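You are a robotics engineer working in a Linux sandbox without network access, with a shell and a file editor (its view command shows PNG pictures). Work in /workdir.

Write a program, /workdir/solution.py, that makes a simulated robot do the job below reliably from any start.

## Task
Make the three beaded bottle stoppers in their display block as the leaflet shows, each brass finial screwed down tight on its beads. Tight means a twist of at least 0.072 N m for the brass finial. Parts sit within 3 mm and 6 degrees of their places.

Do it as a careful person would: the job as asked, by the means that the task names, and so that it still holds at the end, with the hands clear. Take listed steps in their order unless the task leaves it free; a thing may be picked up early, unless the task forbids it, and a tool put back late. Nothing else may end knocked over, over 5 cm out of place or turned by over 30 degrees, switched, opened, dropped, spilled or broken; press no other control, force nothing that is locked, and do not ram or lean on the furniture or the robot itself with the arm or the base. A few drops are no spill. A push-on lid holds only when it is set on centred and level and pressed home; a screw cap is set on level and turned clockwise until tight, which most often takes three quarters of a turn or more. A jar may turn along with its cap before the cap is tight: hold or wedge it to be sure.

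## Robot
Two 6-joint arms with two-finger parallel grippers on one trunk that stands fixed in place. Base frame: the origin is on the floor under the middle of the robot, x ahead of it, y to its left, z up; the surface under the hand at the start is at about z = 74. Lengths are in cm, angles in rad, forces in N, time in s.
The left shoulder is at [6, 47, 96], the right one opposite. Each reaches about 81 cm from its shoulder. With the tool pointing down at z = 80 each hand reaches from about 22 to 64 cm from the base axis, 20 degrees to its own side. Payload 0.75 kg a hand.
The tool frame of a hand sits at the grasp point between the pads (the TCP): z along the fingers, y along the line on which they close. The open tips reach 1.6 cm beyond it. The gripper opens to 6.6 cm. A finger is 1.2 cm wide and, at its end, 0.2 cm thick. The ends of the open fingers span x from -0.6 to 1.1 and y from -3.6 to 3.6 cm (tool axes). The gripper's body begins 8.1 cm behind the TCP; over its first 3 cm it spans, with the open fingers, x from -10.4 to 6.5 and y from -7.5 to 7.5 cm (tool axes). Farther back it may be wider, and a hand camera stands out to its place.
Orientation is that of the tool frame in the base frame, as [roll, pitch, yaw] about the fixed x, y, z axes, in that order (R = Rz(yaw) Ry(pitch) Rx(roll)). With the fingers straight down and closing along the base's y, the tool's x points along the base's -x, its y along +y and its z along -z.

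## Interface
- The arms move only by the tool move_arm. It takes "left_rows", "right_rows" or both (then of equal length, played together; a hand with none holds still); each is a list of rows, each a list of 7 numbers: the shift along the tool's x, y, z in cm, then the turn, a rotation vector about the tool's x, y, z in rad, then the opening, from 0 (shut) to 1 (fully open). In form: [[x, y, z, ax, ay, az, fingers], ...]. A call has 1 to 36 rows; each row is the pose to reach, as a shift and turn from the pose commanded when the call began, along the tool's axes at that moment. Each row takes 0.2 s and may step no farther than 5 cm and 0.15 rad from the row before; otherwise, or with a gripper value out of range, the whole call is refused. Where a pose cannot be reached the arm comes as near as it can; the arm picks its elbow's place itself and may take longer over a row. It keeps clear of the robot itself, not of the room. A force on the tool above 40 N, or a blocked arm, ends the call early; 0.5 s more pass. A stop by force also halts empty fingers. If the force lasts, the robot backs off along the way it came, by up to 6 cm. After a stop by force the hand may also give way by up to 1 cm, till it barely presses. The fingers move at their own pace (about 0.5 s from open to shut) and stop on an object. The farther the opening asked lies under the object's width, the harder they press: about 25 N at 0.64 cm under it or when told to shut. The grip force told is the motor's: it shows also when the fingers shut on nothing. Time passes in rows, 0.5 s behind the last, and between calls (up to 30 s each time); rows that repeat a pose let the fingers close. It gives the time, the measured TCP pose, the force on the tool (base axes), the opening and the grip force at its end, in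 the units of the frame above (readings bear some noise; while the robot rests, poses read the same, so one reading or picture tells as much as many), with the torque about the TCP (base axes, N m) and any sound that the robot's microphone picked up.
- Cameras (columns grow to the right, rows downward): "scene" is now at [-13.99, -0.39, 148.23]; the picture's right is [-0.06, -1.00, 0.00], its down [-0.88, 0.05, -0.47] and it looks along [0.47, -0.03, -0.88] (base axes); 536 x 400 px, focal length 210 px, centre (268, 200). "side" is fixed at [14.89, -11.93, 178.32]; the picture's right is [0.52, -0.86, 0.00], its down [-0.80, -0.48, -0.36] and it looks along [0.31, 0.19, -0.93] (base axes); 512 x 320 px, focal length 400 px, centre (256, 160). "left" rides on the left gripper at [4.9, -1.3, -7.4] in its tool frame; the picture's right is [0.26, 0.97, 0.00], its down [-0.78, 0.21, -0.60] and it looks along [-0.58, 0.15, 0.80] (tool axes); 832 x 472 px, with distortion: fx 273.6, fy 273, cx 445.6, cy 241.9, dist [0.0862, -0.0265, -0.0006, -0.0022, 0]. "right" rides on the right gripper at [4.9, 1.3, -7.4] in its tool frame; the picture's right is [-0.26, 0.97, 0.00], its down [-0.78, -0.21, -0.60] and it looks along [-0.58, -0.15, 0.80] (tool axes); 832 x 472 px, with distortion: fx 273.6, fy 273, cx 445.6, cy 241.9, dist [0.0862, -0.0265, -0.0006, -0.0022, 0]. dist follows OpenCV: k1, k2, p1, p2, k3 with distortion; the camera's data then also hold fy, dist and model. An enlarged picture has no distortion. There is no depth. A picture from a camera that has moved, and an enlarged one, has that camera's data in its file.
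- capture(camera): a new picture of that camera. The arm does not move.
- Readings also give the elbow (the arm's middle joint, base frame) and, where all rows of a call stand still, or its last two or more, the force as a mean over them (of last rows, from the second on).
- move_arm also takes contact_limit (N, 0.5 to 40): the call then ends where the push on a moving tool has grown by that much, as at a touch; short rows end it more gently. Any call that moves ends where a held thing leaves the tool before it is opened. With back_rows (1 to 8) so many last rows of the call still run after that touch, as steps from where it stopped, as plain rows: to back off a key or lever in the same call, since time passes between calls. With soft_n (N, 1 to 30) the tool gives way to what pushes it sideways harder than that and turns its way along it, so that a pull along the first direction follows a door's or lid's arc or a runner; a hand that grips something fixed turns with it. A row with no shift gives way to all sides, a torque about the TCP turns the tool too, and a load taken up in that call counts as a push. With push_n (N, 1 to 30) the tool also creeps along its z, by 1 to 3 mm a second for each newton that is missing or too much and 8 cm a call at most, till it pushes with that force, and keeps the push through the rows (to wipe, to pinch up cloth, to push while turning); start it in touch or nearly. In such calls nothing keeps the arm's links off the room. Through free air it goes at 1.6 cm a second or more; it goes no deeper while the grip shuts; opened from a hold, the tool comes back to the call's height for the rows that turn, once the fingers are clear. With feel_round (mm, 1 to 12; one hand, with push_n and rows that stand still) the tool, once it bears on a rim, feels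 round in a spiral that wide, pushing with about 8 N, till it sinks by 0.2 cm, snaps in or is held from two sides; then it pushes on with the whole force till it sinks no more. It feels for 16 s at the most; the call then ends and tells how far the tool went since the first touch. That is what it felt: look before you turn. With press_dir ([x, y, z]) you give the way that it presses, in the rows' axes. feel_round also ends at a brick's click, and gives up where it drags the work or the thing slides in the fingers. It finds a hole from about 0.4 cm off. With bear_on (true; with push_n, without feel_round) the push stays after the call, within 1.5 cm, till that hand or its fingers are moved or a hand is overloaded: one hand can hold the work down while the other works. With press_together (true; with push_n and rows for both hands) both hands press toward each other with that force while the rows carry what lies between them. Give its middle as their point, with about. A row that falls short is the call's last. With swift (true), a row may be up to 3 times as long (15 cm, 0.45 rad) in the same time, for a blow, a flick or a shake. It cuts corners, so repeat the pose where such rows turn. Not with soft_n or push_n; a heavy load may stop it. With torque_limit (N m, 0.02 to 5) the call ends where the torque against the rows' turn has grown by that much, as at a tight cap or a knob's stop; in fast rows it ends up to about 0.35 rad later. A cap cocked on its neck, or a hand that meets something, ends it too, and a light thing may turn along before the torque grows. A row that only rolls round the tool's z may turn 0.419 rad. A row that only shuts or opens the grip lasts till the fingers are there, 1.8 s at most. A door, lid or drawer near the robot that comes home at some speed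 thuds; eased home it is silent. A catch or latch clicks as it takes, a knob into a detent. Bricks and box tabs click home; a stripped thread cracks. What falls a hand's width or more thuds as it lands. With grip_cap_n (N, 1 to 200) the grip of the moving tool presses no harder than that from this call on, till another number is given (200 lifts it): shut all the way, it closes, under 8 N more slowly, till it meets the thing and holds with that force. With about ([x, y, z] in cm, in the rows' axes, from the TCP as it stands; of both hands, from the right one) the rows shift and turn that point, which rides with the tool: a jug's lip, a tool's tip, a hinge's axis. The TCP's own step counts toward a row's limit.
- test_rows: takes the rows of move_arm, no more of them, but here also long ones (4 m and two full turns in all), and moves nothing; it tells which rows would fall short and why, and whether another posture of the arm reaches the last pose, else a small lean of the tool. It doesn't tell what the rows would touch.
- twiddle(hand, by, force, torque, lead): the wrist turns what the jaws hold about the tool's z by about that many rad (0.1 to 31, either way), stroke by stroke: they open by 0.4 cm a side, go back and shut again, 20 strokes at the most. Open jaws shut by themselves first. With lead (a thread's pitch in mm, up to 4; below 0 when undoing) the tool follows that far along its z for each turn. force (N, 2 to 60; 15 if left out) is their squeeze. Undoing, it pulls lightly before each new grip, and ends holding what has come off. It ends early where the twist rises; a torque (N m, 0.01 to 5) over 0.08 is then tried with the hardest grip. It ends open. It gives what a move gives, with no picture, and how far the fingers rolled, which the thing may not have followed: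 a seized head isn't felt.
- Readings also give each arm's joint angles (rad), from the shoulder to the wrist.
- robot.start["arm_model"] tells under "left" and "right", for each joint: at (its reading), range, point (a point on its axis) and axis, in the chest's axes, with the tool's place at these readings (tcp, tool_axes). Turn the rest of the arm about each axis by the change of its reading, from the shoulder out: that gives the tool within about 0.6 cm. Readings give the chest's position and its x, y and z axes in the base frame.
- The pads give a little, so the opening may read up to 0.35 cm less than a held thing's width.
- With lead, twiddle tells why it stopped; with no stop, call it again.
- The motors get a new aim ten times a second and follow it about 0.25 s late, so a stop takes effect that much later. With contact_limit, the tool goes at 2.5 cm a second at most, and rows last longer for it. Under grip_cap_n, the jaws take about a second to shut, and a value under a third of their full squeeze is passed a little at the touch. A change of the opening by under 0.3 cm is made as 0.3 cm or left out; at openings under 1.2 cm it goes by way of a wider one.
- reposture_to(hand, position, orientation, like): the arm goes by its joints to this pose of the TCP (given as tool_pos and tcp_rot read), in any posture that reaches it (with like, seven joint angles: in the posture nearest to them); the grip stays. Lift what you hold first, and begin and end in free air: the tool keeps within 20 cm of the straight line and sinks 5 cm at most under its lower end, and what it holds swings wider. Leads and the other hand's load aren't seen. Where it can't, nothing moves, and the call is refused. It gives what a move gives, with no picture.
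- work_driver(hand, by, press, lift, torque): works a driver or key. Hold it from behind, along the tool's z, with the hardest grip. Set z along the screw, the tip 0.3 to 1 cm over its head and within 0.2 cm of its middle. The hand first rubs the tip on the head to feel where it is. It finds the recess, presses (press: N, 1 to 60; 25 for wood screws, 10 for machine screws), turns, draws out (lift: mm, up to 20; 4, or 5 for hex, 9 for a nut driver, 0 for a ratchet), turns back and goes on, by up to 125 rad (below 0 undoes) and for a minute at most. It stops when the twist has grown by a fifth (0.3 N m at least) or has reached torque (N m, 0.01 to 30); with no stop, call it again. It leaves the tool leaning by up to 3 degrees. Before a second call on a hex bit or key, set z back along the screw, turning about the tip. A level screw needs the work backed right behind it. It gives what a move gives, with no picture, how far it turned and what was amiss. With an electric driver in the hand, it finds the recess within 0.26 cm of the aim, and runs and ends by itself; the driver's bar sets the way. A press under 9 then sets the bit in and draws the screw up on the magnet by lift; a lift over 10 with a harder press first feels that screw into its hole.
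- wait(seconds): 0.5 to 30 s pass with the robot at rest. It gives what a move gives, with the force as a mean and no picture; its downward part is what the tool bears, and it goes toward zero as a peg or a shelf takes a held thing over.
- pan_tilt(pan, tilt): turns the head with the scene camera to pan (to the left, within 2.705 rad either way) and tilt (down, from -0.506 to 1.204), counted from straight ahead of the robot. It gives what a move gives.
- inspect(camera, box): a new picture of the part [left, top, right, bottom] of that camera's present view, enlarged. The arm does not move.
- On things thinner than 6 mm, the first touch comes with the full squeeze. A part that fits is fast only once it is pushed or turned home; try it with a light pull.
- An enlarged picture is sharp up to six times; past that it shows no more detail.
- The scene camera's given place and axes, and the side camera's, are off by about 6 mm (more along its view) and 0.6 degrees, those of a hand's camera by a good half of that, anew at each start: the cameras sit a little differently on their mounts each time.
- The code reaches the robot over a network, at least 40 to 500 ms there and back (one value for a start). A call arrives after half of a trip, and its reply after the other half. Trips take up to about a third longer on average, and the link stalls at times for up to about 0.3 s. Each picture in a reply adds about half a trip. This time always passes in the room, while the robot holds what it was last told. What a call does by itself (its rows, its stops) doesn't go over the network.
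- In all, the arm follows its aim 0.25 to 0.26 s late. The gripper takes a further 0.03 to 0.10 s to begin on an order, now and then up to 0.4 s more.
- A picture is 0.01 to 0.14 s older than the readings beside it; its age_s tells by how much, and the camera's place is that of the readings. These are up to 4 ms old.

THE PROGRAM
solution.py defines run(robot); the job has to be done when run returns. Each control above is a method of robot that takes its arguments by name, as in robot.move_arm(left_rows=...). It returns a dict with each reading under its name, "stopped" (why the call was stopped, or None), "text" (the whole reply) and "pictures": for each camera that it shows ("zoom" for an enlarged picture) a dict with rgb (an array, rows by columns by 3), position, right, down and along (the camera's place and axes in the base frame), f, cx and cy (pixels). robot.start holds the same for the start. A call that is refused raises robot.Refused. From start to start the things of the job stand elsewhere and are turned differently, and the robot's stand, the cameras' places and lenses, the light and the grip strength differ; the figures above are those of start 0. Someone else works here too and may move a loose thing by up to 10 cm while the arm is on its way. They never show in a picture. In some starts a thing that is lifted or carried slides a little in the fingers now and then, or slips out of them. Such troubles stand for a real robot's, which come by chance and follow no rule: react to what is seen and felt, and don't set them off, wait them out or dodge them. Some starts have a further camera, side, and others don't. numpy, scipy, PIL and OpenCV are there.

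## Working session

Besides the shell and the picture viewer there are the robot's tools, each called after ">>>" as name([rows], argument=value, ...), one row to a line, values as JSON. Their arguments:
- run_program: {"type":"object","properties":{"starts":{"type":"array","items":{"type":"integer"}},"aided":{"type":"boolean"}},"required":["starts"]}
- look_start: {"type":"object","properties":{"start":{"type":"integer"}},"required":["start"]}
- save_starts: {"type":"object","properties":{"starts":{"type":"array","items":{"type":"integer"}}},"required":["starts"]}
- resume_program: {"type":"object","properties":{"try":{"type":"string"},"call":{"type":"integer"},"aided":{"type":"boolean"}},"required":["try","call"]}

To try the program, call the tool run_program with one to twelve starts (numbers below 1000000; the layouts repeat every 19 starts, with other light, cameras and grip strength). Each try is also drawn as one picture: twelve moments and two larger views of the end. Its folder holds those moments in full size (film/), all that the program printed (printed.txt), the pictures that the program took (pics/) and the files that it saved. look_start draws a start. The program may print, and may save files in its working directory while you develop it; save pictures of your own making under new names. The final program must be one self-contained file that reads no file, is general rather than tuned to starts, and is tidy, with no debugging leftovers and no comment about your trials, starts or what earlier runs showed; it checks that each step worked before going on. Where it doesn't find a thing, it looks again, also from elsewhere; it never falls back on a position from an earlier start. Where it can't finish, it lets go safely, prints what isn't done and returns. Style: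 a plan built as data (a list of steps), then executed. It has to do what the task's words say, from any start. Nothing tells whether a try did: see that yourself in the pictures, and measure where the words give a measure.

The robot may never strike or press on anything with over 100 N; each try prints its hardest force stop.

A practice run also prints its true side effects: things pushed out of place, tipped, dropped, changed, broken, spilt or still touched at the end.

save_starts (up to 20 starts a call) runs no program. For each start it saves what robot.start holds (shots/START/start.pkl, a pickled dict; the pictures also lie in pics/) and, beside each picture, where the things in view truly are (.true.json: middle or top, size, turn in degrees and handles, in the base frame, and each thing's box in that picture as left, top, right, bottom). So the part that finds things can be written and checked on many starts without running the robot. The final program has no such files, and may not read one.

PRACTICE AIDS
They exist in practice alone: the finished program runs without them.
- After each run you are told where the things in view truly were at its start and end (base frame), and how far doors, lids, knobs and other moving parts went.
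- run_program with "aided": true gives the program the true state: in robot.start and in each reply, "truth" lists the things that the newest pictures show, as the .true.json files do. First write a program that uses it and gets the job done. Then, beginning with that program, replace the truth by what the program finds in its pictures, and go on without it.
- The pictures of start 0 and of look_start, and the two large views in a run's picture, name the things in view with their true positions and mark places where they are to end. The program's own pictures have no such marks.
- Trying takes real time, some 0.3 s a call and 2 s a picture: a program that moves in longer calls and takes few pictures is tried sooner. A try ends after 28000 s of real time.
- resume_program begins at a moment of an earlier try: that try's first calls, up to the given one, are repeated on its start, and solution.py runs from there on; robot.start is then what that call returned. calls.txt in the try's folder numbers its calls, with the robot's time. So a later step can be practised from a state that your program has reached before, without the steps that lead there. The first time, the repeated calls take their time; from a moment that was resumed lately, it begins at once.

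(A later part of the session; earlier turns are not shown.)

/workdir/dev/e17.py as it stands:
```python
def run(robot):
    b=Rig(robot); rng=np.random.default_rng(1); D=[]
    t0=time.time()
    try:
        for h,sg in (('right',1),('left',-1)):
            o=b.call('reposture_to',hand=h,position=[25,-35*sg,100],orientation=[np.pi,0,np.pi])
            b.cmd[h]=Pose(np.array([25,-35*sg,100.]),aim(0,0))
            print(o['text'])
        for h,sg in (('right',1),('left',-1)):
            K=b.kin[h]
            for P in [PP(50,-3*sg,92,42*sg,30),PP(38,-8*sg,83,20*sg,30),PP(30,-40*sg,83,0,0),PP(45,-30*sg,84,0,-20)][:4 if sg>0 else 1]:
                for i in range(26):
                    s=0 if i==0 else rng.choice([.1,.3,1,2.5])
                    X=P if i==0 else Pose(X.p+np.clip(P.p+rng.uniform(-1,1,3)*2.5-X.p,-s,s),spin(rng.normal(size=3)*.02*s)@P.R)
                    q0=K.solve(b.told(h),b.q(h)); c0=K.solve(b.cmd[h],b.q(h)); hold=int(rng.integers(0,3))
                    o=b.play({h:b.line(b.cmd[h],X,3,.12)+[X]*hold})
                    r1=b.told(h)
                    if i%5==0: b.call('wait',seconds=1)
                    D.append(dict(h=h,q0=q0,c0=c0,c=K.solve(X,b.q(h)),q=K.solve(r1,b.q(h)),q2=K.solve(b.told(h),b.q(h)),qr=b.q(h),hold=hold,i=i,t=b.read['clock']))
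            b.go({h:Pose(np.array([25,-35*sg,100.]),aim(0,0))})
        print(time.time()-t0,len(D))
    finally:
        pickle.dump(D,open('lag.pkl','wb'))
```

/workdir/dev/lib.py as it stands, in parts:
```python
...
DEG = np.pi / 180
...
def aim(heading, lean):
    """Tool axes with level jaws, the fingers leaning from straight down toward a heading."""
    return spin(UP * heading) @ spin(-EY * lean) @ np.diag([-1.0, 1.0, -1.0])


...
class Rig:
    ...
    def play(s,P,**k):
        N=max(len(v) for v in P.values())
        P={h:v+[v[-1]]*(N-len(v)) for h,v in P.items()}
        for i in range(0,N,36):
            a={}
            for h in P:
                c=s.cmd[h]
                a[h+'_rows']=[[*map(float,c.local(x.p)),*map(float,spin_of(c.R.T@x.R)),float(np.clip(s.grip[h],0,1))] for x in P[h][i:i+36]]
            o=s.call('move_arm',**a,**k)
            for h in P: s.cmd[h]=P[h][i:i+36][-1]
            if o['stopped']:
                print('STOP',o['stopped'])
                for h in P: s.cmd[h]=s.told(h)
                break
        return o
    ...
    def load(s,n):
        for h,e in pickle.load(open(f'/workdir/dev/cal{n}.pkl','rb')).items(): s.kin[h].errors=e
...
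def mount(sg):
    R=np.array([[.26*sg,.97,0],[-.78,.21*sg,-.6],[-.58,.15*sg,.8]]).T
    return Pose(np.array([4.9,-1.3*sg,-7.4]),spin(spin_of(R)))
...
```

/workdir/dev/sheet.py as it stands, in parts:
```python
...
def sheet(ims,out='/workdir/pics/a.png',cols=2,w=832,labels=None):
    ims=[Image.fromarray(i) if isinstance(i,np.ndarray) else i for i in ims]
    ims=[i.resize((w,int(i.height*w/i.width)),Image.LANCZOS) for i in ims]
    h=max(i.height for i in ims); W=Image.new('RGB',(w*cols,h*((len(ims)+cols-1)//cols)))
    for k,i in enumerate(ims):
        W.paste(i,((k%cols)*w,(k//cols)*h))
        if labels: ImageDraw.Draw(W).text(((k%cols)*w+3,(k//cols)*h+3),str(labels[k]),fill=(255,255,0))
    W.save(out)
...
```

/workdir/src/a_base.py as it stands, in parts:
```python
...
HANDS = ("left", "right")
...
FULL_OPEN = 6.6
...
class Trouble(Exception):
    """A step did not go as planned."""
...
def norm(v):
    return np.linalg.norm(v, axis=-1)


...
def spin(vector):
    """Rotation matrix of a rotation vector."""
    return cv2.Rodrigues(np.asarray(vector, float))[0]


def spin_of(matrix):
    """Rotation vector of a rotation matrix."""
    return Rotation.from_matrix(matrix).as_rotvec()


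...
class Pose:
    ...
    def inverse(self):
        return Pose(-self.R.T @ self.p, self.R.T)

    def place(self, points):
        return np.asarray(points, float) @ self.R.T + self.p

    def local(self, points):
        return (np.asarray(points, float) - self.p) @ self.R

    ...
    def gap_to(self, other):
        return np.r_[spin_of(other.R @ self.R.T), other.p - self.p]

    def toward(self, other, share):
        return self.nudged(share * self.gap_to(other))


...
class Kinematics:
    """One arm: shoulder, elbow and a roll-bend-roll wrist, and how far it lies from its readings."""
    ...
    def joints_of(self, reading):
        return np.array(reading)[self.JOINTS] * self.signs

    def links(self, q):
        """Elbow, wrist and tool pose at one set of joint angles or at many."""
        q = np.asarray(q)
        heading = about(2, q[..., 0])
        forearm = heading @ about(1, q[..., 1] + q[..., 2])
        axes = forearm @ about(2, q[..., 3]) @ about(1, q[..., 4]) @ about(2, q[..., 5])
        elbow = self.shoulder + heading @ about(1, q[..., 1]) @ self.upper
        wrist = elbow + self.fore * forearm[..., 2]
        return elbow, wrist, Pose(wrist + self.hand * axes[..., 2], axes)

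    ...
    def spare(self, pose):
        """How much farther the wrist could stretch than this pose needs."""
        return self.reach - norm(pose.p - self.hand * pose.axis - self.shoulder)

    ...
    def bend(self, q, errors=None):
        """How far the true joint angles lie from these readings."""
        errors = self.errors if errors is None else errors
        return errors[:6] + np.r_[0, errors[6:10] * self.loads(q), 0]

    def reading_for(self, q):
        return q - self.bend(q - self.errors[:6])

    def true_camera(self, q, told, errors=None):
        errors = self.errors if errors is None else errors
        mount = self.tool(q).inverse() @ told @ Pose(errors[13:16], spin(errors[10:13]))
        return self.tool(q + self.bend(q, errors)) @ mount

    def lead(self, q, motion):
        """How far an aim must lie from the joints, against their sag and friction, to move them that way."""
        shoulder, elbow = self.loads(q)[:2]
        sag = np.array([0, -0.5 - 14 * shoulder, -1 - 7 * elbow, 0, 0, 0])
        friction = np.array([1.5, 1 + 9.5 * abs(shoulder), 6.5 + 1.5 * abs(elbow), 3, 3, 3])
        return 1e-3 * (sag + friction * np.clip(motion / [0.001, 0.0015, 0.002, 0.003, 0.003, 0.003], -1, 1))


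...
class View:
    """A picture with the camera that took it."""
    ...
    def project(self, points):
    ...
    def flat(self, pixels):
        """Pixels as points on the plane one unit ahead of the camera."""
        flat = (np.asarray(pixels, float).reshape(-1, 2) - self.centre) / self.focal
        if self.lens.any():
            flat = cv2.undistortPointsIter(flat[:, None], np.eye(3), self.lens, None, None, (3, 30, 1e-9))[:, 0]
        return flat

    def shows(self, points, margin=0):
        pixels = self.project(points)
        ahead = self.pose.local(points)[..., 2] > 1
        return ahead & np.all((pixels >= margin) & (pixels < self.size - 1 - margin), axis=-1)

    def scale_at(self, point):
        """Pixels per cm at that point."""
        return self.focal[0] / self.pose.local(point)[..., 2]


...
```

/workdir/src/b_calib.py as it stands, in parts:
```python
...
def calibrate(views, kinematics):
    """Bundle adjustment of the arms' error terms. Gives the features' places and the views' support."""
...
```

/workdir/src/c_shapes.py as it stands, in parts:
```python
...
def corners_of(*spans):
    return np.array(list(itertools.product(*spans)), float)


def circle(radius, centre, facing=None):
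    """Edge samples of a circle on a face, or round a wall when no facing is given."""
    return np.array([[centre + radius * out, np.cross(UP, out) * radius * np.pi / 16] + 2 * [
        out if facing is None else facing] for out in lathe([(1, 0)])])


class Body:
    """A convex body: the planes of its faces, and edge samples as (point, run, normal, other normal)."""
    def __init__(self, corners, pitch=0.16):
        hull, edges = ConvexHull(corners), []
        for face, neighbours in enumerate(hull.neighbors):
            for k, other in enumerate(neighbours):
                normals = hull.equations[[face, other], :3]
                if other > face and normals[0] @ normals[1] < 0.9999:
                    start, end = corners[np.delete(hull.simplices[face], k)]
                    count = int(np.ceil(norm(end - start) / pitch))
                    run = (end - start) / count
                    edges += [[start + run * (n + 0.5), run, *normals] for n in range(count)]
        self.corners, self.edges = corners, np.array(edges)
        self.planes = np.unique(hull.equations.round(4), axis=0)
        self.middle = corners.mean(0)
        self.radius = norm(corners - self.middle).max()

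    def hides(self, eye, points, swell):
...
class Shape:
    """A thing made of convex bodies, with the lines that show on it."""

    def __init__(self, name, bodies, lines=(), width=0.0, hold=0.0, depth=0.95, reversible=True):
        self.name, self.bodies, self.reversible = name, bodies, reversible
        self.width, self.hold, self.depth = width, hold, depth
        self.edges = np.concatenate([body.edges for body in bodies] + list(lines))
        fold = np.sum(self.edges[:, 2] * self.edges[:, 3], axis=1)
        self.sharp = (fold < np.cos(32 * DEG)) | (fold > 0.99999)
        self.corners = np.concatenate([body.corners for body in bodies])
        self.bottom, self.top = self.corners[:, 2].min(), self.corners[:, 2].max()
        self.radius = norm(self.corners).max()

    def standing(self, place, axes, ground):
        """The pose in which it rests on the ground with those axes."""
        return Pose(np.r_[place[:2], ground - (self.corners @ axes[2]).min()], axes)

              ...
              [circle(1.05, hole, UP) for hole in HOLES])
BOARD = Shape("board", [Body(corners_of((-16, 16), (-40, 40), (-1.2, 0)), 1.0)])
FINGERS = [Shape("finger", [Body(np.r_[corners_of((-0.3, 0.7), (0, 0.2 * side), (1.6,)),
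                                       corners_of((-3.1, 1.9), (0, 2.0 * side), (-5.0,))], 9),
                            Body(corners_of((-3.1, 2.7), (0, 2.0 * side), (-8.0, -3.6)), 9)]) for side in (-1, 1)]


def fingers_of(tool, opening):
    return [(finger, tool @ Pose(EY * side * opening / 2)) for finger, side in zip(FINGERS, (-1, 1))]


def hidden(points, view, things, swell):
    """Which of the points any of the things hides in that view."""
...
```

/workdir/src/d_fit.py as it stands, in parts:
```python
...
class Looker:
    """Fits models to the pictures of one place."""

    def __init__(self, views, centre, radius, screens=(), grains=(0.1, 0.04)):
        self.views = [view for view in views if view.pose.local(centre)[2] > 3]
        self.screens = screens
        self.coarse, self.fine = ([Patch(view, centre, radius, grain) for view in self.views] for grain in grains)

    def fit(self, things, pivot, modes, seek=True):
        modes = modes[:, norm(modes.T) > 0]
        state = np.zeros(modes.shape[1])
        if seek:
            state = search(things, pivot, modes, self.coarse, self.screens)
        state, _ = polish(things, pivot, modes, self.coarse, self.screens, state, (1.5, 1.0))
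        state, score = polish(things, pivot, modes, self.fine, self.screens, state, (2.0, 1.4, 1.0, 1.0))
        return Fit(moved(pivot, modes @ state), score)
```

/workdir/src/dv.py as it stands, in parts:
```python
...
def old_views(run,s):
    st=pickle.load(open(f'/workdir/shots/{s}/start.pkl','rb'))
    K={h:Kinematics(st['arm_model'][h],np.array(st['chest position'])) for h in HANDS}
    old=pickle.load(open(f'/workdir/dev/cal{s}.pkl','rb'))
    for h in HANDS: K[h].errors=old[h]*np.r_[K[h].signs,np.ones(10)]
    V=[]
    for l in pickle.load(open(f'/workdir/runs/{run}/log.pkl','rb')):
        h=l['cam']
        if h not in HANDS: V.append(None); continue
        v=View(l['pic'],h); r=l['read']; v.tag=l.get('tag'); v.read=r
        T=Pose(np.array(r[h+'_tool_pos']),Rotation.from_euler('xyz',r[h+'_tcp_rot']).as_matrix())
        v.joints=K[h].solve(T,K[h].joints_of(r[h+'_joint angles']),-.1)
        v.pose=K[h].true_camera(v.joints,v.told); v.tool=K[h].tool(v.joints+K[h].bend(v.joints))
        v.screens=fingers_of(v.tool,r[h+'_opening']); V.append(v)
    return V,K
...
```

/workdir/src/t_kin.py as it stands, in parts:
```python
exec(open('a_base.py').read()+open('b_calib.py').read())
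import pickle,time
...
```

View /workdir/pics/a.png

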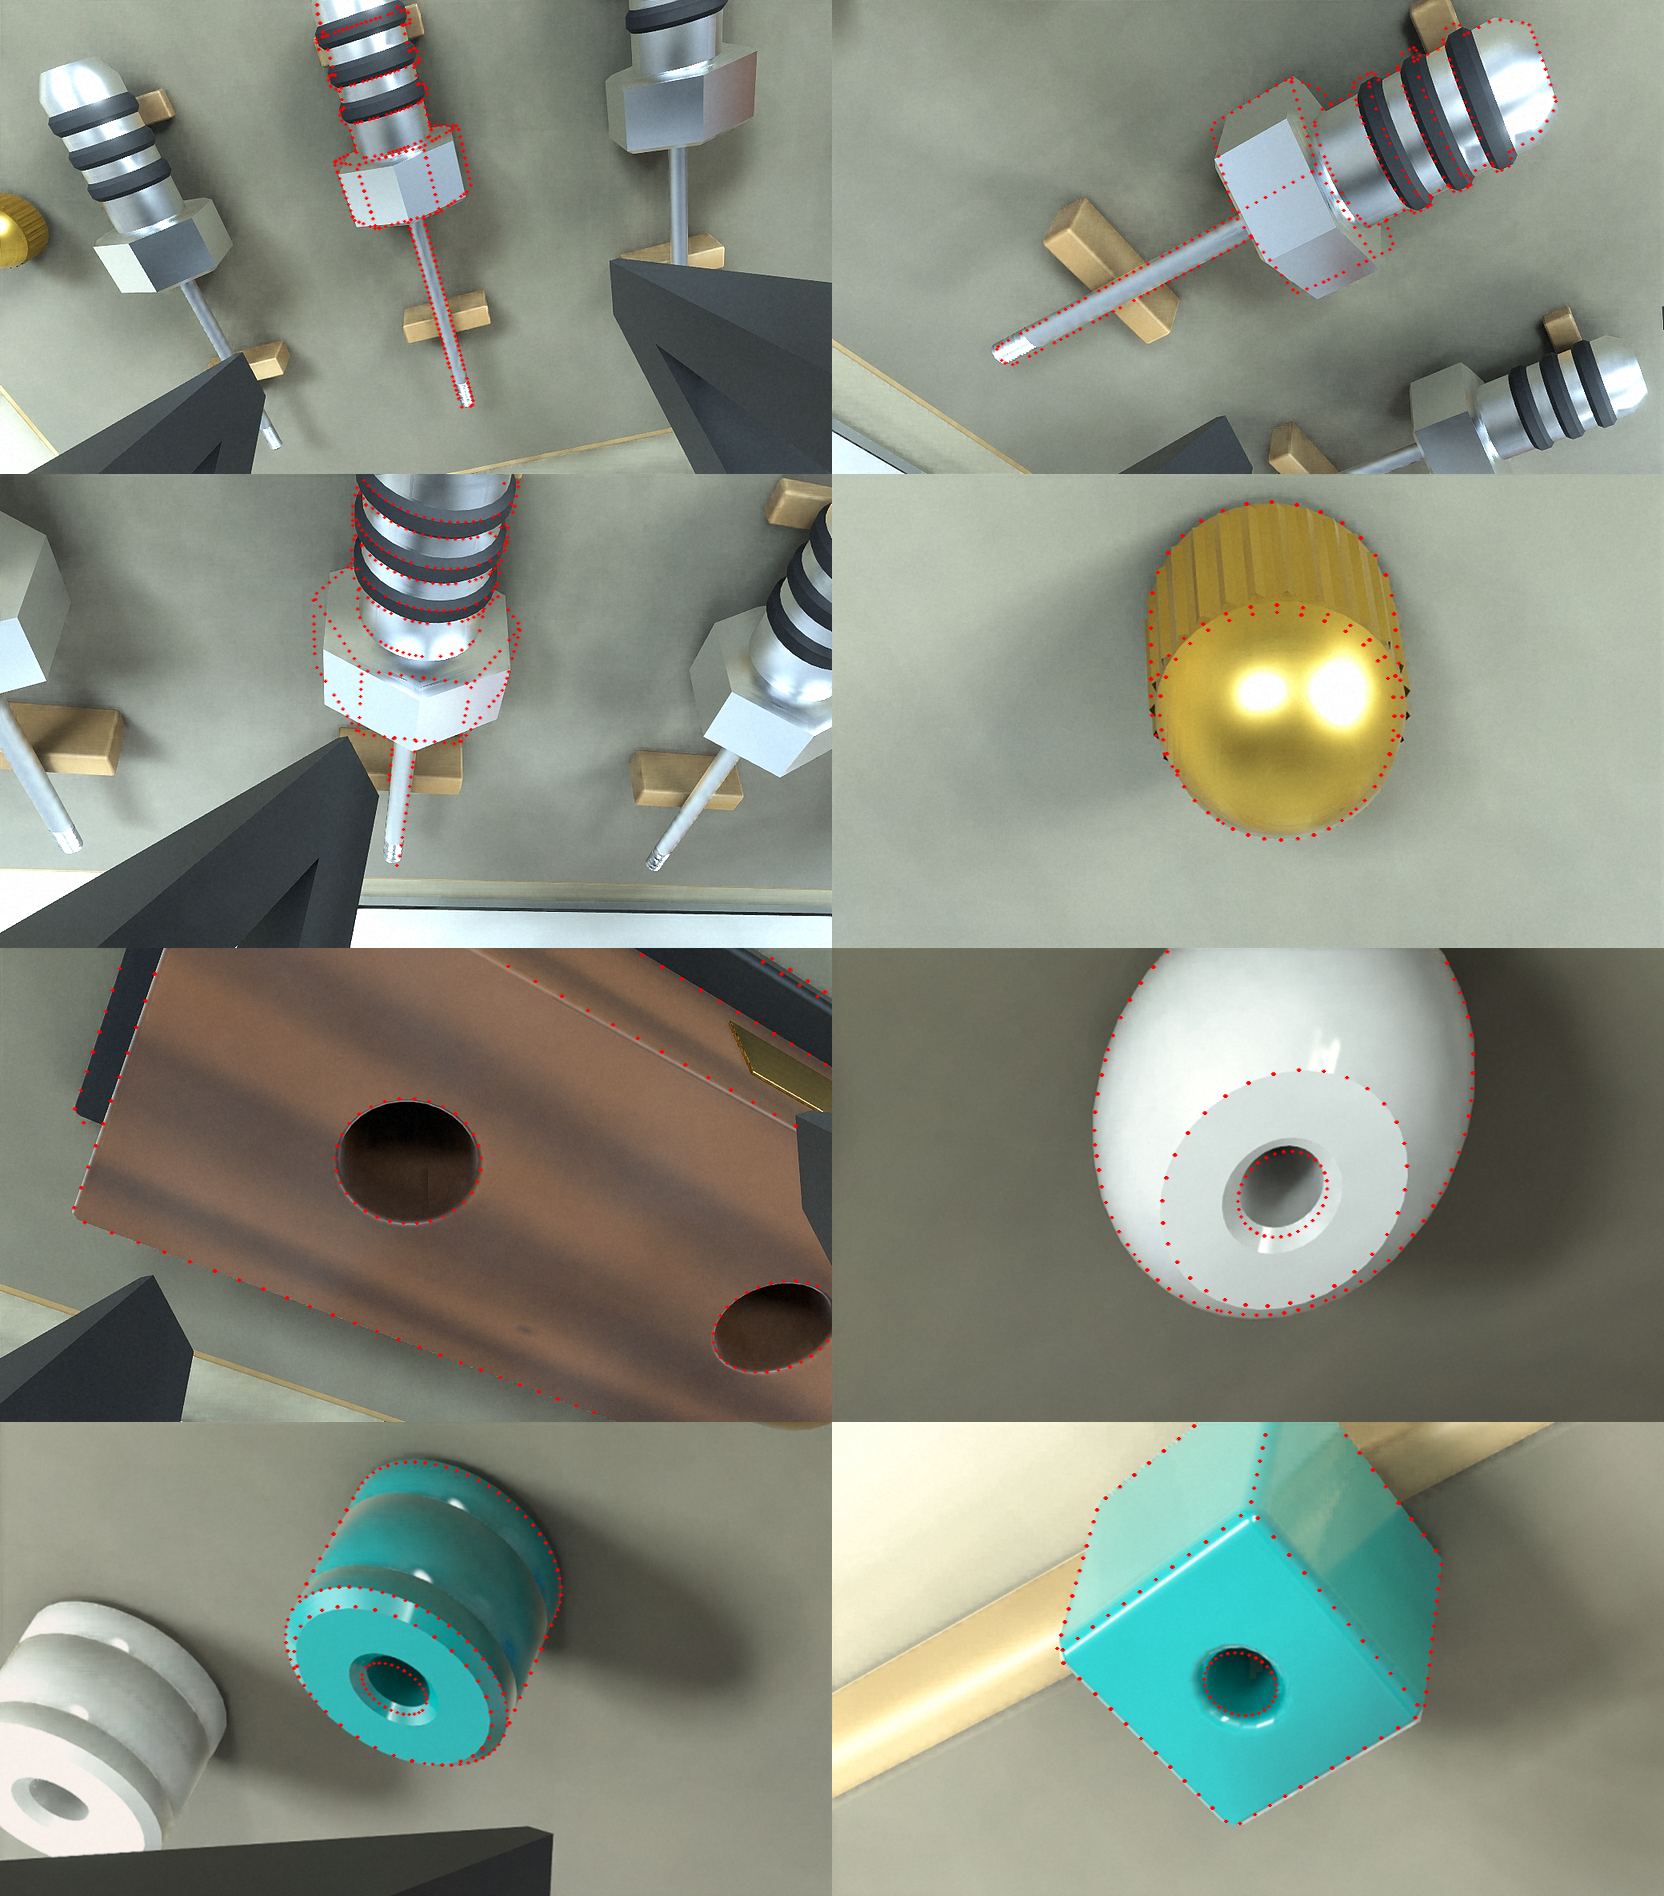

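```bash
cd /workdir/src; python3 - <<'E'
import re
s=open('a_base.py').read()
s=s.replace("""        mount = self.tool(q).inverse() @ told @ Pose(errors[13:16], spin(errors[10:13]))
""","""        mount = Pose(errors[13:16], spin(errors[10:13])) @ self.tool(q).inverse() @ told
""")
open('a_base.py','w').write(s)
s=open('c_shapes.py').read()
s=s.replace("""        self.middle = corners.mean(0)
        self.radius = norm(corners - self.middle).max()
""","""        self.middle, self.half = (corners.max(0) + corners.min(0)) / 2, np.ptp(corners, axis=0) / 2
        self.radius = norm(corners - self.middle).max()
        self.rounding = 0 if len(corners) == 8 else self.half[:2].max()
""")
open('c_shapes.py','w').write(s)
E
cat > e_room.py <<'E'


# ---------------------------------------------------------------- collisions

def finger_balls():
    """Balls (x, y, z, radius) that fill the finger on the tool's +y side."""
    balls = []
    for z in (1.48, 1.1, 0.7, 0.2, -0.5, -1.4, -2.5, -3.8, -5.2, -6.8):
        share = min((1.6 - z) / 6.6, 1)
        radius = 0.1 + 1.1 * share
        balls += [(x, 0.1 + 0.9 * share, z, radius)
                  for x in np.linspace(-0.3 - 3.1 * share + radius, 0.7 + 2.3 * share - radius, 4)]
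    return np.array(balls)


FINGER_BALLS = finger_balls()
HAND_BALLS = np.array([(x, y, -9.0, 1.9) for x in (-1.2, 1.2) for y in np.linspace(-6.4, 6.4, 7)]
                      + [(x, y, z, 1.7) for x, z in ((5.2, -8.4), (3.4, -9.6)) for y in (-1.3, 1.3)]
                      + [(x, y, z, 2.5) for x, z in ((-4.5, -12.5), (-7.4, -12.0), (-9.8, -12.3)) for y in (-1.5, 1.5)]
                      + [(0, 0, z, 4.2) for z in (-13, -16.5, -20)])


class Obstacles:
    """Things as prisms with rounded sides, and the balls of an arm that stands by."""

    def __init__(self, things, balls):
        prisms = [(pose.place(body.middle), pose.R, body.half - [body.rounding, body.rounding, 0], body.rounding,
                   shape.padding) for shape, pose in things for body in shape.bodies]
        prisms += [(ball[:3], np.eye(3), np.zeros(3), 0, ball[3] + 1.5) for ball in balls]
        self.middles, self.axes, self.halves, self.roundings, self.paddings = map(np.array, zip(*prisms))
        self.halves = np.maximum(self.halves, 0)

    def distances(self, points, which=slice(None)):
        over = abs((points - self.middles[which, None]) @ self.axes[which]) - self.halves[which, None]
        beside = (np.hypot(np.maximum(over[..., 0], 0), np.maximum(over[..., 1], 0))
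                  + np.minimum(np.maximum(over[..., 0], over[..., 1]), 0) - self.roundings[which, None])
        return (np.hypot(np.maximum(beside, 0), np.maximum(over[..., 2], 0))
                + np.minimum(np.maximum(beside, over[..., 2]), 0) - self.paddings[which, None])

    def gaps(self, balls, enough=2.5):
        """The free room round each of these balls, up to enough."""
        anchors = balls[::12, :3]
        spans = norm(balls[:, None, :3] - anchors)
        near = self.distances(anchors).min(1) < np.max(spans.min(1) + balls[:, 3]) + enough
        return np.minimum(self.distances(balls[:, :3], near).min(0, initial=np.inf) - balls[:, 3], enough)


# ---------------------------------------------------------------------- arms

class Arm:
    """An arm and its hand, driven in true joint angles."""

    STRIDE = np.array([3.0, 0.11, 0.16])

    def __init__(self, robot, hand, readings):
        self.robot, self.hand, self.readings = robot, hand, readings
        self.side = 1 if hand == "left" else -1
        self.kinematics = Kinematics(robot.start["arm_model"][hand], np.array(robot.start["chest position"]))
        self.lens = View(robot.start["pictures"][hand], hand)
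        self.mount = self.told.inverse() @ self.lens.told
        self.aimed, self.target, self.width = self.told, self.joints, FULL_OPEN
        self.trim, self.load = np.zeros(6), None

    def reading(self, name):
        return self.readings[f"{self.hand}_{name}"]

    @property
    def told(self):
        return Pose(np.array(self.reading("tool_pos")), Rotation.from_euler("xyz", self.reading("tcp_rot")).as_matrix())

    @property
    def read_joints(self):
        """The joint readings, made finer by those of the tool."""
        rough = self.kinematics.joints_of(self.reading("joint angles"))
        fine = self.kinematics.solve(self.told, rough, -0.1)
        return rough if fine is None or norm(fine - rough) > 0.2 else fine

    @property
    def joints(self):
        return self.read_joints + self.kinematics.bend(self.read_joints)

    @property
    def pose(self):
        return self.kinematics.tool(self.joints)

    @property
    def opening(self):
        return self.reading("opening")

    def call(self, name, **arguments):
        try:
            reply = getattr(self.robot, name)(**arguments)
        except self.robot.Refused as refusal:
            raise Trouble(f"{name} was refused: {refusal}") from None
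        self.readings.update({key: value for key, value in reply.items() if key != "pictures"})
        return reply

    def balls(self, q, opening, load=None):
        """Balls that hold the arm at these joint angles, with a part (shape, pose in the hand) if given."""
        elbow, wrist, tool = self.kinematics.links(q)
        finger = FINGER_BALLS + [0, opening / 2, 0, 0]
        hand = [finger, finger * [1, -1, 1, 1], HAND_BALLS]
        if load:
            hand.append(np.c_[load[1].place(load[0].balls[:, :3]), load[0].balls[:, 3]])
        hand = np.concatenate(hand)
        links = np.r_[np.linspace(wrist, elbow, 7)[1:], np.linspace(elbow, self.kinematics.shoulder, 5)[1:]]
        return np.r_[np.c_[tool.place(hand[:, :3]), hand[:, 3]], np.c_[links, np.full(len(links), 4.5)]]

    def solve(self, pose, near=None):
        q = self.kinematics.solve(pose, self.target if near is None else near, 0.05)
        if q is None:
            raise Trouble(f"the {self.hand} hand can't reach {pose.p.round(1)}")
        return q

    def sweep(self, start, end):
        """Joint angles along a straight line in the joints, a row apart."""
        dense = np.linspace(start, end, 25)
        tools = self.kinematics.tool(dense)
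        turns = norm(np.diff(tools.R, axis=0).reshape(-1, 9)) / np.sqrt(2)
        steps = np.c_[norm(np.diff(tools.p, axis=0)), turns, abs(np.diff(dense, axis=0)).max(1)]
        rows = np.r_[0, np.cumsum((steps / self.STRIDE).max(1) + 1e-9)]
        marks = np.linspace(0, rows[-1], int(rows[-1]) + 2)[1:]
        return [start + (end - start) * share for share in np.interp(marks, rows, np.linspace(0, 1, 25))]

    def trace(self, poses):
        """Joint angles that follow these poses from the present target on."""
        path = [self.target]
        for pose in poses:
            q = self.solve(pose, path[-1])
            if abs(q - path[-1]).max() > 1.2:
                raise Trouble(f"the {self.hand} wrist would flip")
            path.append(q)
        return path[1:]

    def follow(self, path, free=True):
        """Play joint angles as rows. In free air, what is left of the way teaches the trim."""
        last, aims = self.read_joints, []
        for q in path:
            q = self.kinematics.reading_for(q)
            aims.append(self.kinematics.tool(q + self.kinematics.lead(q, q - last) + self.trim))
            last = q
        self.play(aims + aims[-1:])
        self.target = path[-1]
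        if free and abs(last - self.read_joints).max() < 0.1:
            self.trim = np.clip(self.trim + 0.35 * (last - self.read_joints), -0.04, 0.04)

    def play(self, aims):
        poses = [self.aimed]
        for pose in aims:
            gap = poses[-1].gap_to(pose)
            count = int(max(norm(gap[:3]) / 0.145, norm(gap[3:]) / 4.8)) + 1
            poses += [poses[-1].toward(pose, (n + 1) / count) for n in range(count)]
        for first in range(1, len(poses), 36):
            batch = poses[first:first + 36]
            rows = [np.r_[self.aimed.local(pose.p), spin_of(self.aimed.R.T @ pose.R), self.width / FULL_OPEN].tolist()
                    for pose in batch]
            stopped = self.call("move_arm", **{f"{self.hand}_rows": rows})["stopped"]
            self.aimed = batch[-1]
            if stopped:
                self.aimed, self.target = self.told, self.joints
                raise Trouble(f"the {self.hand} arm stopped: {stopped}")

    def reposture(self, q):
        """Let the robot go to these joint angles by itself, which also sets its aim afresh."""
        reading = self.kinematics.reading_for(q)
        pose, like = self.kinematics.tool(reading), np.insert(reading * self.kinematics.signs, 2, 0)
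        stopped = self.call("reposture_to", hand=self.hand, position=pose.p.tolist(), like=like.tolist(),
                            orientation=Rotation.from_matrix(pose.R).as_euler("xyz").tolist())["stopped"]
        self.aimed, self.target = (self.told, self.joints) if stopped else (pose, q)

    def line(self, *stations, pace=1.0, free=True):
        """Go straight through these poses, so many cm a row."""
        poses = [self.kinematics.tool(self.target)]
        for station in stations:
            gap = poses[-1].gap_to(station)
            count = int(max(norm(gap[:3]) / 0.1, norm(gap[3:]) / pace)) + 1
            poses += [poses[-1].toward(station, (n + 1) / count) for n in range(count)]
        self.follow(self.trace(poses[1:]), free)

    def settle(self, pose, tolerance, point=np.zeros(3), tries=4):
        """Go on until the readings put that point of the tool where the pose has it."""
        for _ in range(tries):
            if norm(self.pose.place(point) - pose.place(point)) < tolerance:
                break
            self.line(pose)

    def grip(self, width):
        self.width = min(width, FULL_OPEN)
        self.play([self.aimed])

    def camera_at(self, q):
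        reading = self.kinematics.reading_for(q)
        return self.kinematics.true_camera(reading, self.kinematics.tool(reading) @ self.mount)

    def look(self, points=None):
        """A picture from the hand's camera, enlarged to the given points."""
        if points is None:
            view = View(self.call("capture", camera=self.hand)["pictures"][self.hand], self.hand)
        else:
            self.lens.pose, size = self.camera_at(self.joints), self.lens.size
            pixels = self.lens.project(points)
            half = size * np.clip(np.max(np.ptp(pixels, axis=0) / size), 1 / 6, 1) / 2
            middle = np.clip((pixels.min(0) + pixels.max(0)) / 2, half, size - half)
            box = np.rint(np.r_[middle - half, middle + half]).astype(int).tolist()
            view = View(self.call("inspect", camera=self.hand, box=box)["pictures"]["zoom"], self.hand)
        view.joints, view.screens = self.read_joints, fingers_of(self.pose, self.opening)
        view.pose = self.kinematics.true_camera(view.joints, view.told)
        return view
E
python3 - <<'E'
s=open('/workdir/src/c_shapes.py').read()
s=s.replace("""    def __init__(self, name, bodies, lines=(), width=0.0, hold=0.0, depth=0.95, reversible=True):
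        self.name, self.bodies, self.reversible = name, bodies, reversible
""","""    def __init__(self, name, bodies, lines=(), padding=0.2, width=0.0, hold=0.0, depth=0.95, reversible=True):
        self.name, self.bodies, self.padding, self.reversible = name, bodies, padding, reversible
""")
s=s.replace("""        self.radius = norm(self.corners).max()

""","""        self.radius = norm(self.corners).max()
        self.balls = np.array([(0, 0, body.middle[2] + z * max(body.half[2] - body.half[0], 0), body.half[0])
                               for body in bodies for z in (-1, 0, 1)])

""")
s=s.replace("""(-1.2, 0)), 1.0)])""","""(-1.2, 0)), 1.0)], padding=0)
TABLE = Shape("table", [Body(corners_of((-60, 60), (-150, 150), (-9, 0)), 99)], padding=0)""")
open('/workdir/src/c_shapes.py','w').write(s)
E
cat > t2.py <<'E'
for f in ('a_base','b_calib','c_shapes','d_fit','e_room','dv'): exec(open(f'/workdir/src/{f}.py').read())
V=[];L=pickle.load(open('/workdir/runs/005_start3/log.pkl','rb'))
st=pickle.load(open(f'/workdir/shots/3/start.pkl','rb'))
class R: start=st
rd=dict(st); A={h:Arm(R,h,rd) for h in HANDS}; K={h:A[h].kinematics for h in HANDS}
def mk(l):
    rd.update(l['read']); a=A[l['cam']]; v=View(l['pic'],l['cam']); v.joints=a.read_joints; v.pose=a.kinematics.true_camera(v.joints,v.told); v.screens=fingers_of(a.pose,a.opening); return v
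V=[mk(l) for l in L[1:]]
calibrate(V,K)
pickle.dump({h:K[h].errors for h in HANDS},open('/workdir/dev/ncal3.pkl','wb'))
for h in HANDS: print(np.degrees(K[h].errors[:13]),K[h].errors[13:],A[h].mount.p)
L=pickle.load(open('/workdir/runs/006_start3/log.pkl','rb')); ims=[]
for i in (9,12):
    v=mk(L[i]); a=A['left']; B=a.balls(a.joints,a.opening); z=4
    c=v.project(a.pose.place([0,0,-9])).astype(int); im=cv2.resize(v.rgb,None,fx=z,fy=z,interpolation=cv2.INTER_CUBIC)
    for b in B: cv2.circle(im,tuple(((v.project(b[:3])+.5)*z).astype(int).tolist()),int(b[3]*v.scale_at(b[:3])*z),(255,0,0),1,cv2.LINE_AA)
    ims.append(im[(c[1]-100)*z:(c[1]+100)*z,(c[0]-104)*z:(c[0]+104)*z])
for i in (11,9):
    v=mk(L[i]); s=v.screens; v.screens=[]
    gx,gy=np.meshgrid(np.arange(0,832,2),np.arange(0,472,2)); P=v.pose.place(np.c_[v.flat(np.c_[gx.ravel(),gy.ravel()]),np.ones(gx.size)]*30)
    m=cv2.resize(hidden(P,v,s,0).reshape(gx.shape).astype(np.uint8),(832,472),interpolation=0)
    im=(255*(v.rgb/255.)**.6).astype(np.uint8); im[cv2.morphologyEx(m,cv2.MORPH_GRADIENT,np.ones((2,2)))>0]=(255,0,0); ims.append(im)
print(L[0]['pic']['along'],mk(L[0]).told.R.T@(A[L[0]['cam']].told@A[L[0]['cam']].mount).R)
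sheet(ims)
E
rm ../pics/a.png; python3 t2.py
```

```text
[-0.27  0.83 -0.63  1.83  1.35 -1.73 -0.07  0.12  0.15  0.05  0.24 -0.27 -0.03] [ 0.05  0.34 -0.4 ] [ 4.86 -1.24 -7.42]
[ 0.67  0.61 -0.2  -1.1  -0.3   1.04 -0.03 -0.22 -0.05  0.02 -0.04 -0.02  0.02] [ 0.27  0.07 -0.16] [ 4.87  1.24 -7.29]
[ 0.56 -0.14 -0.82] [[ 1. -0. -0.]
 [ 0.  1.  0.]
 [ 0. -0.  1.]]
```

View /workdir/pics/a.png

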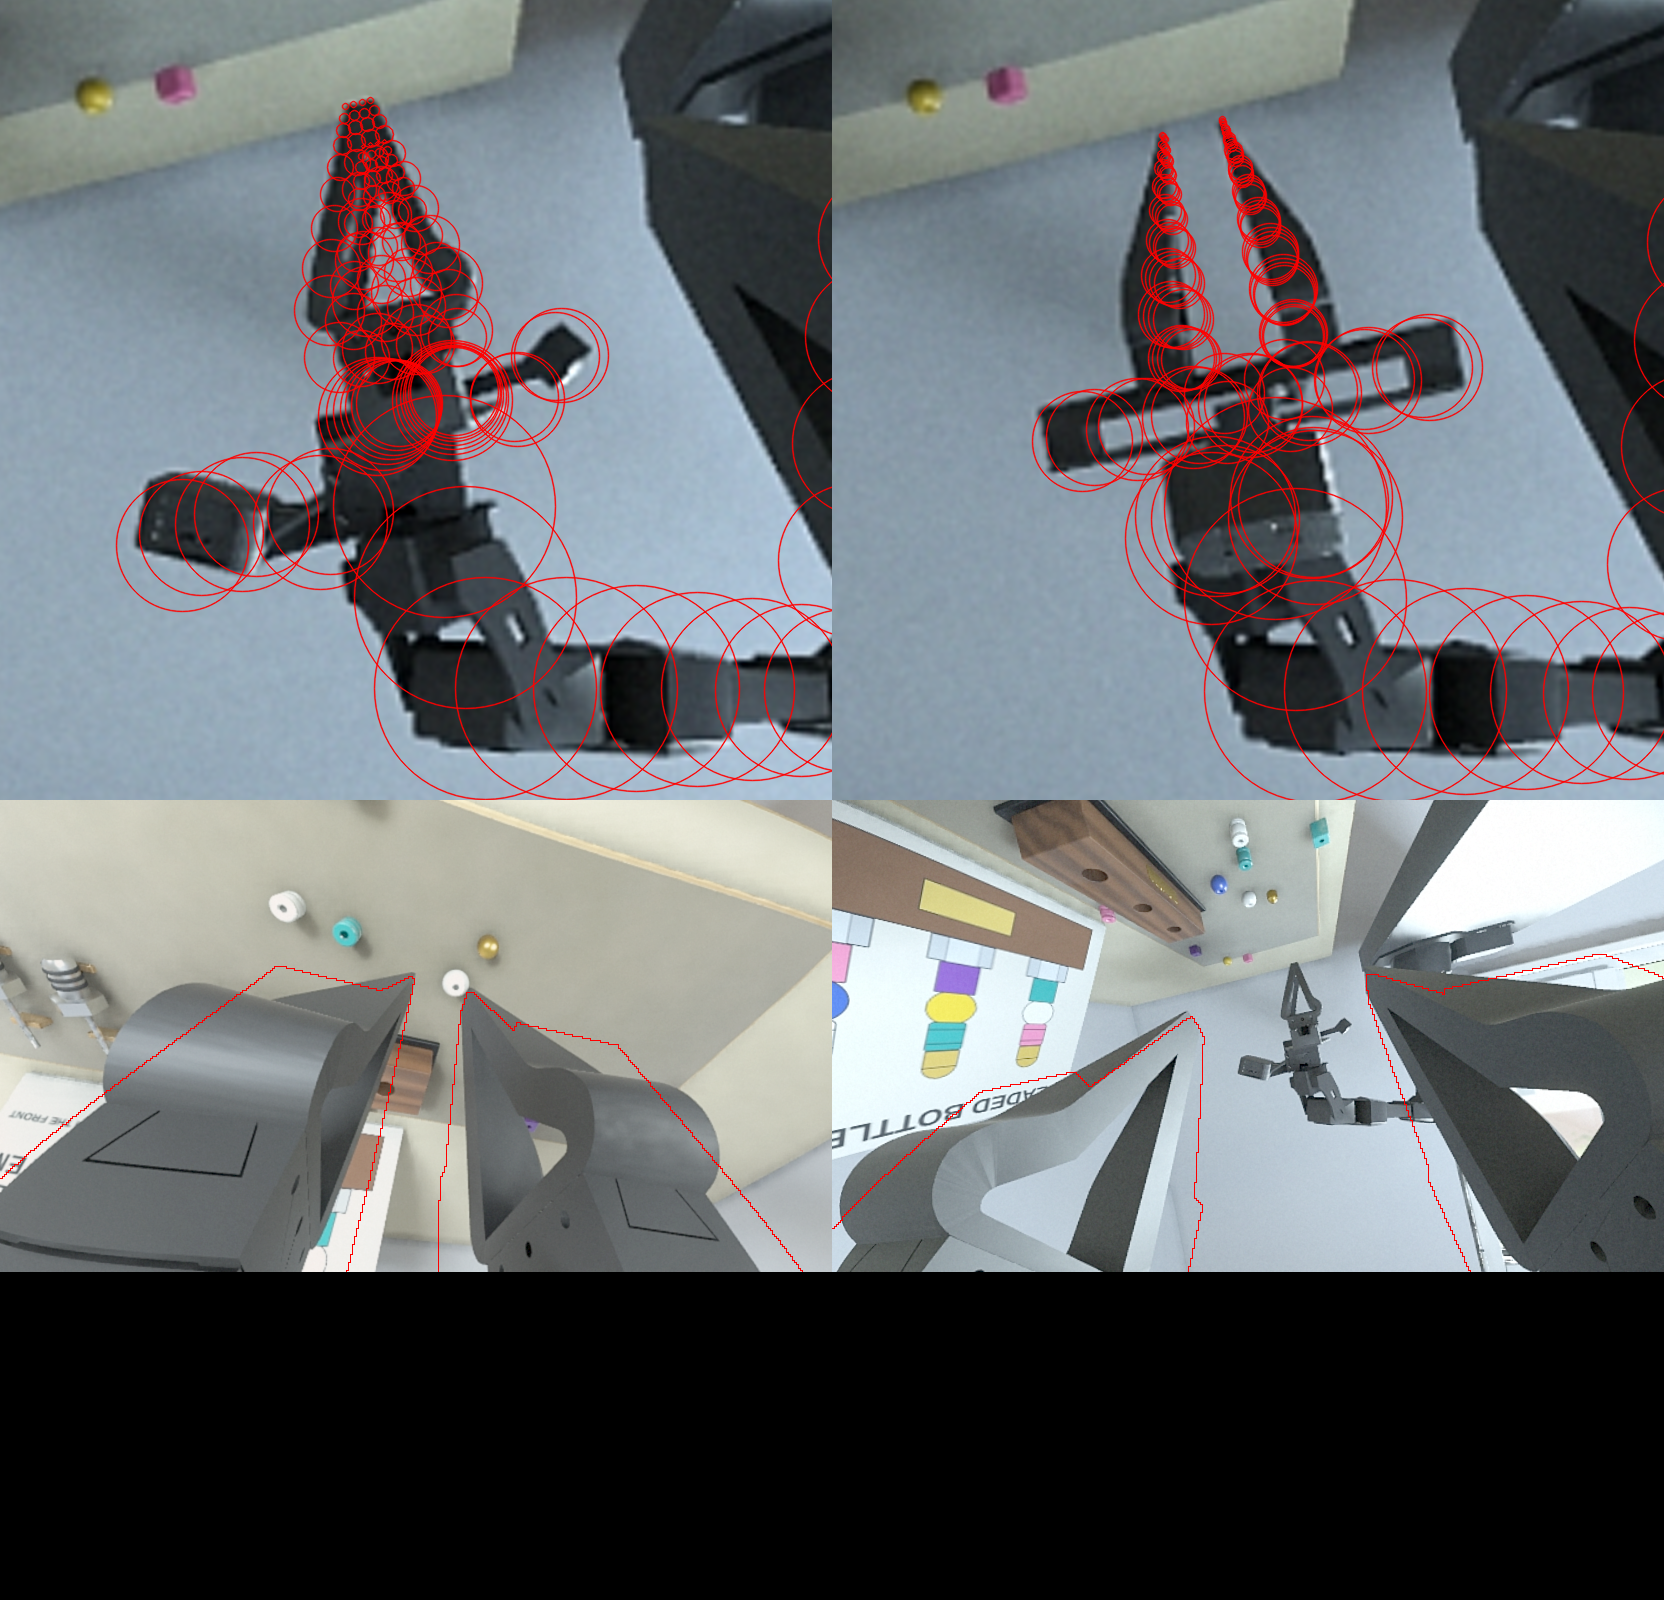

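```bash
cd /workdir/src; python3 - <<'E'
s=open('c_shapes.py').read()
a=s.index('FINGERS = '); b=s.index('def fingers_of')
s=s[:a]+'''FINGERS = [Shape("finger", [
    Body(np.r_[corners_of((-0.3, 0.7), (0, 0.2 * side), (1.6,)), corners_of((-2.8, 2.0), (0, 2.7 * side), (-4.8,))], 9),
    Body(np.r_[corners_of((0, 2.75), (0, 2.9 * side), (-6, -4.2)), corners_of((-2, 2.3), (0, 2.9 * side), (-8,))], 9)])
    for side in (-1, 1)]


'''+s[b:]
open('c_shapes.py','w').write(s)
s=open('e_room.py').read()
s=s.replace("""        share = min((1.6 - z) / 6.6, 1)
        radius = 0.1 + 1.1 * share
        balls += [(x, 0.1 + 0.9 * share, z, radius)
                  for x in np.linspace(-0.3 - 3.1 * share + radius, 0.7 + 2.3 * share - radius, 4)]
""","""        share = min((1.6 - z) / 6.3, 1)
        radius = 0.1 + 1.35 * share
        balls += [(x, radius, z, radius)
                  for x in np.linspace(-0.3 - 2.9 * share + radius, 0.7 + 2.3 * share - radius, 4)]
""")
s=s.replace("(-7.4, -12.0), (-9.8, -12.3))","(-7.4, -12.0), (-9.7, -11.9))")
open('e_room.py','w').write(s)
E
cat > t3.py <<'E'
for f in ('a_base','b_calib','c_shapes','d_fit','e_room','dv'): exec(open(f'/workdir/src/{f}.py').read())
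st=pickle.load(open(f'/workdir/shots/3/start.pkl','rb'))
class R: start=st
rd=dict(st); A={h:Arm(R,h,rd) for h in HANDS}
gx,gy=np.meshgrid(np.arange(20,68,2.),np.arange(-68,69,2.),indexing='ij'); G=np.c_[gx.ravel(),gy.ravel(),np.full(gx.size,76)]
def cover(p):
    a=A['left']; P=Pose(np.array(p[:3],float),aim(p[3]*DEG,p[4]*DEG)); q=a.kinematics.solve(P,np.array([0,0,1.4,0,1.5,0]),.2)
    if q is None or a.kinematics.spare(P)<2 or q[4]<.1: return None
    B=a.balls(q,6.6)
    if (B[:,0]+B[:,3]-0.5*np.maximum(B[:,2]-90,0)).max()>64 or (B[:,2]-B[:,3]).min()<86: return None
    v=a.lens; v.pose=a.camera_at(q); d=v.pose.p-G; r=norm(d)
    ok=v.shows(G,15)&~hidden(G,v,fingers_of(P,6.6),.3)
    w=ok*np.clip((48-r)/15,0,1)*np.clip((d[:,2]/r-.45)/.2,0,1)
    w=w.reshape(gx.shape); return w+w[:,::-1]
base=[(32,18,98,-20,0),(40,10,94,-50,30),(30,4,92,-10,15),(38,26,96,-75,10),(44,14,99,-30,50),(28,22,90,10,25),(42,4,97,-45,20),(34,12,102,25,5),(46,20,92,-60,40),(36,0,95,-20,60),(26,10,96,-55,-10),(44,26,100,-15,25)]
C=0
for p in base:
    c=cover(p); print(p,None if c is None else c.sum())
    if c is not None: C=C+c
rng=np.random.default_rng(0); cand=[]
while len(cand)<1500:
    p=(int(rng.integers(20,56)),int(rng.integers(0,62)),int(rng.integers(91,101)),int(rng.integers(-14,10))*5,int(rng.integers(-5,5))*5); c=cover(p)
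    if c is not None: cand.append((p,c))
f=lambda C:-(np.maximum(5-C,0)**2).sum()
ch=[]
for k in range(6): p,c=max(cand,key=lambda x:f(C+x[1])); C=C+c; ch.append((p,c))
for it in range(3):
    for k in range(6): C=C-ch[k][1]; ch[k]=max(cand,key=lambda x:f(C+x[1])); C=C+ch[k][1]
print([p for p,c in ch])
for r in C[::-2]: print(''.join(str(min(9,int(x+.5))) for x in r[::-1]))
E
python3 t3.py
```

```text
(32, 18, 98, -20, 0) 511.00506338034825
(40, 10, 94, -50, 30) 377.48840286842494
(30, 4, 92, -10, 15) 467.31119417727365
(38, 26, 96, -75, 10) 469.32966071797716
(44, 14, 99, -30, 50) 70.24159365328482
(28, 22, 90, 10, 25) 349.5369330909218
(42, 4, 97, -45, 20) 427.8725075518706
(34, 12, 102, 25, 5) 362.6622057042657
(46, 20, 92, -60, 40) 221.131861844718
(36, 0, 95, -20, 60) 27.501313730074617
(26, 10, 96, -55, -10) 486.69574907955644
(44, 26, 100, -15, 25) 289.5044765364247
[(48, 50, 94, 45, -25), (32, 42, 96, -5, -25), (42, 54, 92, 20, -25), (44, 49, 97, -50, -25), (30, 36, 92, -15, -20), (49, 48, 95, 30, 15)]
122223221101222222223333322222222121222222223333322222222101122322221
333333331123333334334344444444444333444444444443433433333321133333333
234333343333344544443366655555666555666555556663344445443333343333432
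334433455443444455544456666677778888877776666654445554444344554334433
444444555455555556555455445788899999998887544554555655555554555444444
234444455533445665455554433468999999999864334455554566544335554444432
223333454434555545456666666677899999998776666666654545555434454333322
222443334444555544456667788889998888899988887766654445555444433344222
333544445455544443555677889977786666687779988776555344445554544445333
333344555565555543435677656665566666665566656776534345555565555443333
233344443444444443344344555444333343333444555443443344444444344443332
223332333332334443333333244333211000112333442333333344433233333233322
```

```bash
cd /workdir; df -h . | tail -1; du -sh runs; ls runs/006_start3 runs/006_start3/pics | head -40; head -12 runs/006_start3/calls.txt; cat runs/006_start3/pics/$(ls runs/006_start3/pics | grep json | sed -n 6p)
```

```text
/dev/vda        252G  1.9G   80G   3% /
355M	runs
runs/006_start3:
calls.txt
film
film.png
log.pkl
pics
printed.txt
solution.py

runs/006_start3/pics:
000_left.json
000_left.png
000_right.json
000_right.png
000_scene.json
000_scene.png
000_side.json
000_side.png
003_zoom.json
003_zoom.png
006_zoom.json
006_zoom.png
008_zoom.json
008_zoom.png
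011_zoom.json
011_zoom.png
013_zoom.json
013_zoom.png
017_zoom.json
017_zoom.png
018_zoom.json
018_zoom.png
021_zoom.json
021_zoom.png
023_right.json
023_right.png
026_right.json
026_right.png
028_right.json
028_right.png
1 2.6 s move_arm
2 4.8 s move_arm
3 5.0 s inspect
4 8.7 s move_arm
5 8.8 s inspect
6 11.7 s move_arm
7 11.8 s inspect
8 14.1 s move_arm
9 14.2 s inspect
10 17.5 s move_arm
11 17.6 s inspect
12 20.4 s move_arm
{"position": [47.43, -28.51, 87.15], "right": [-0.9046, 0.4152, 0.0959], "down": [0.3307, 0.5421, 0.7725], "along": [0.2688, 0.7306, -0.6278], "f": 686.7, "cx": 614.9, "cy": 492.1, "age_s": 0.03}
```

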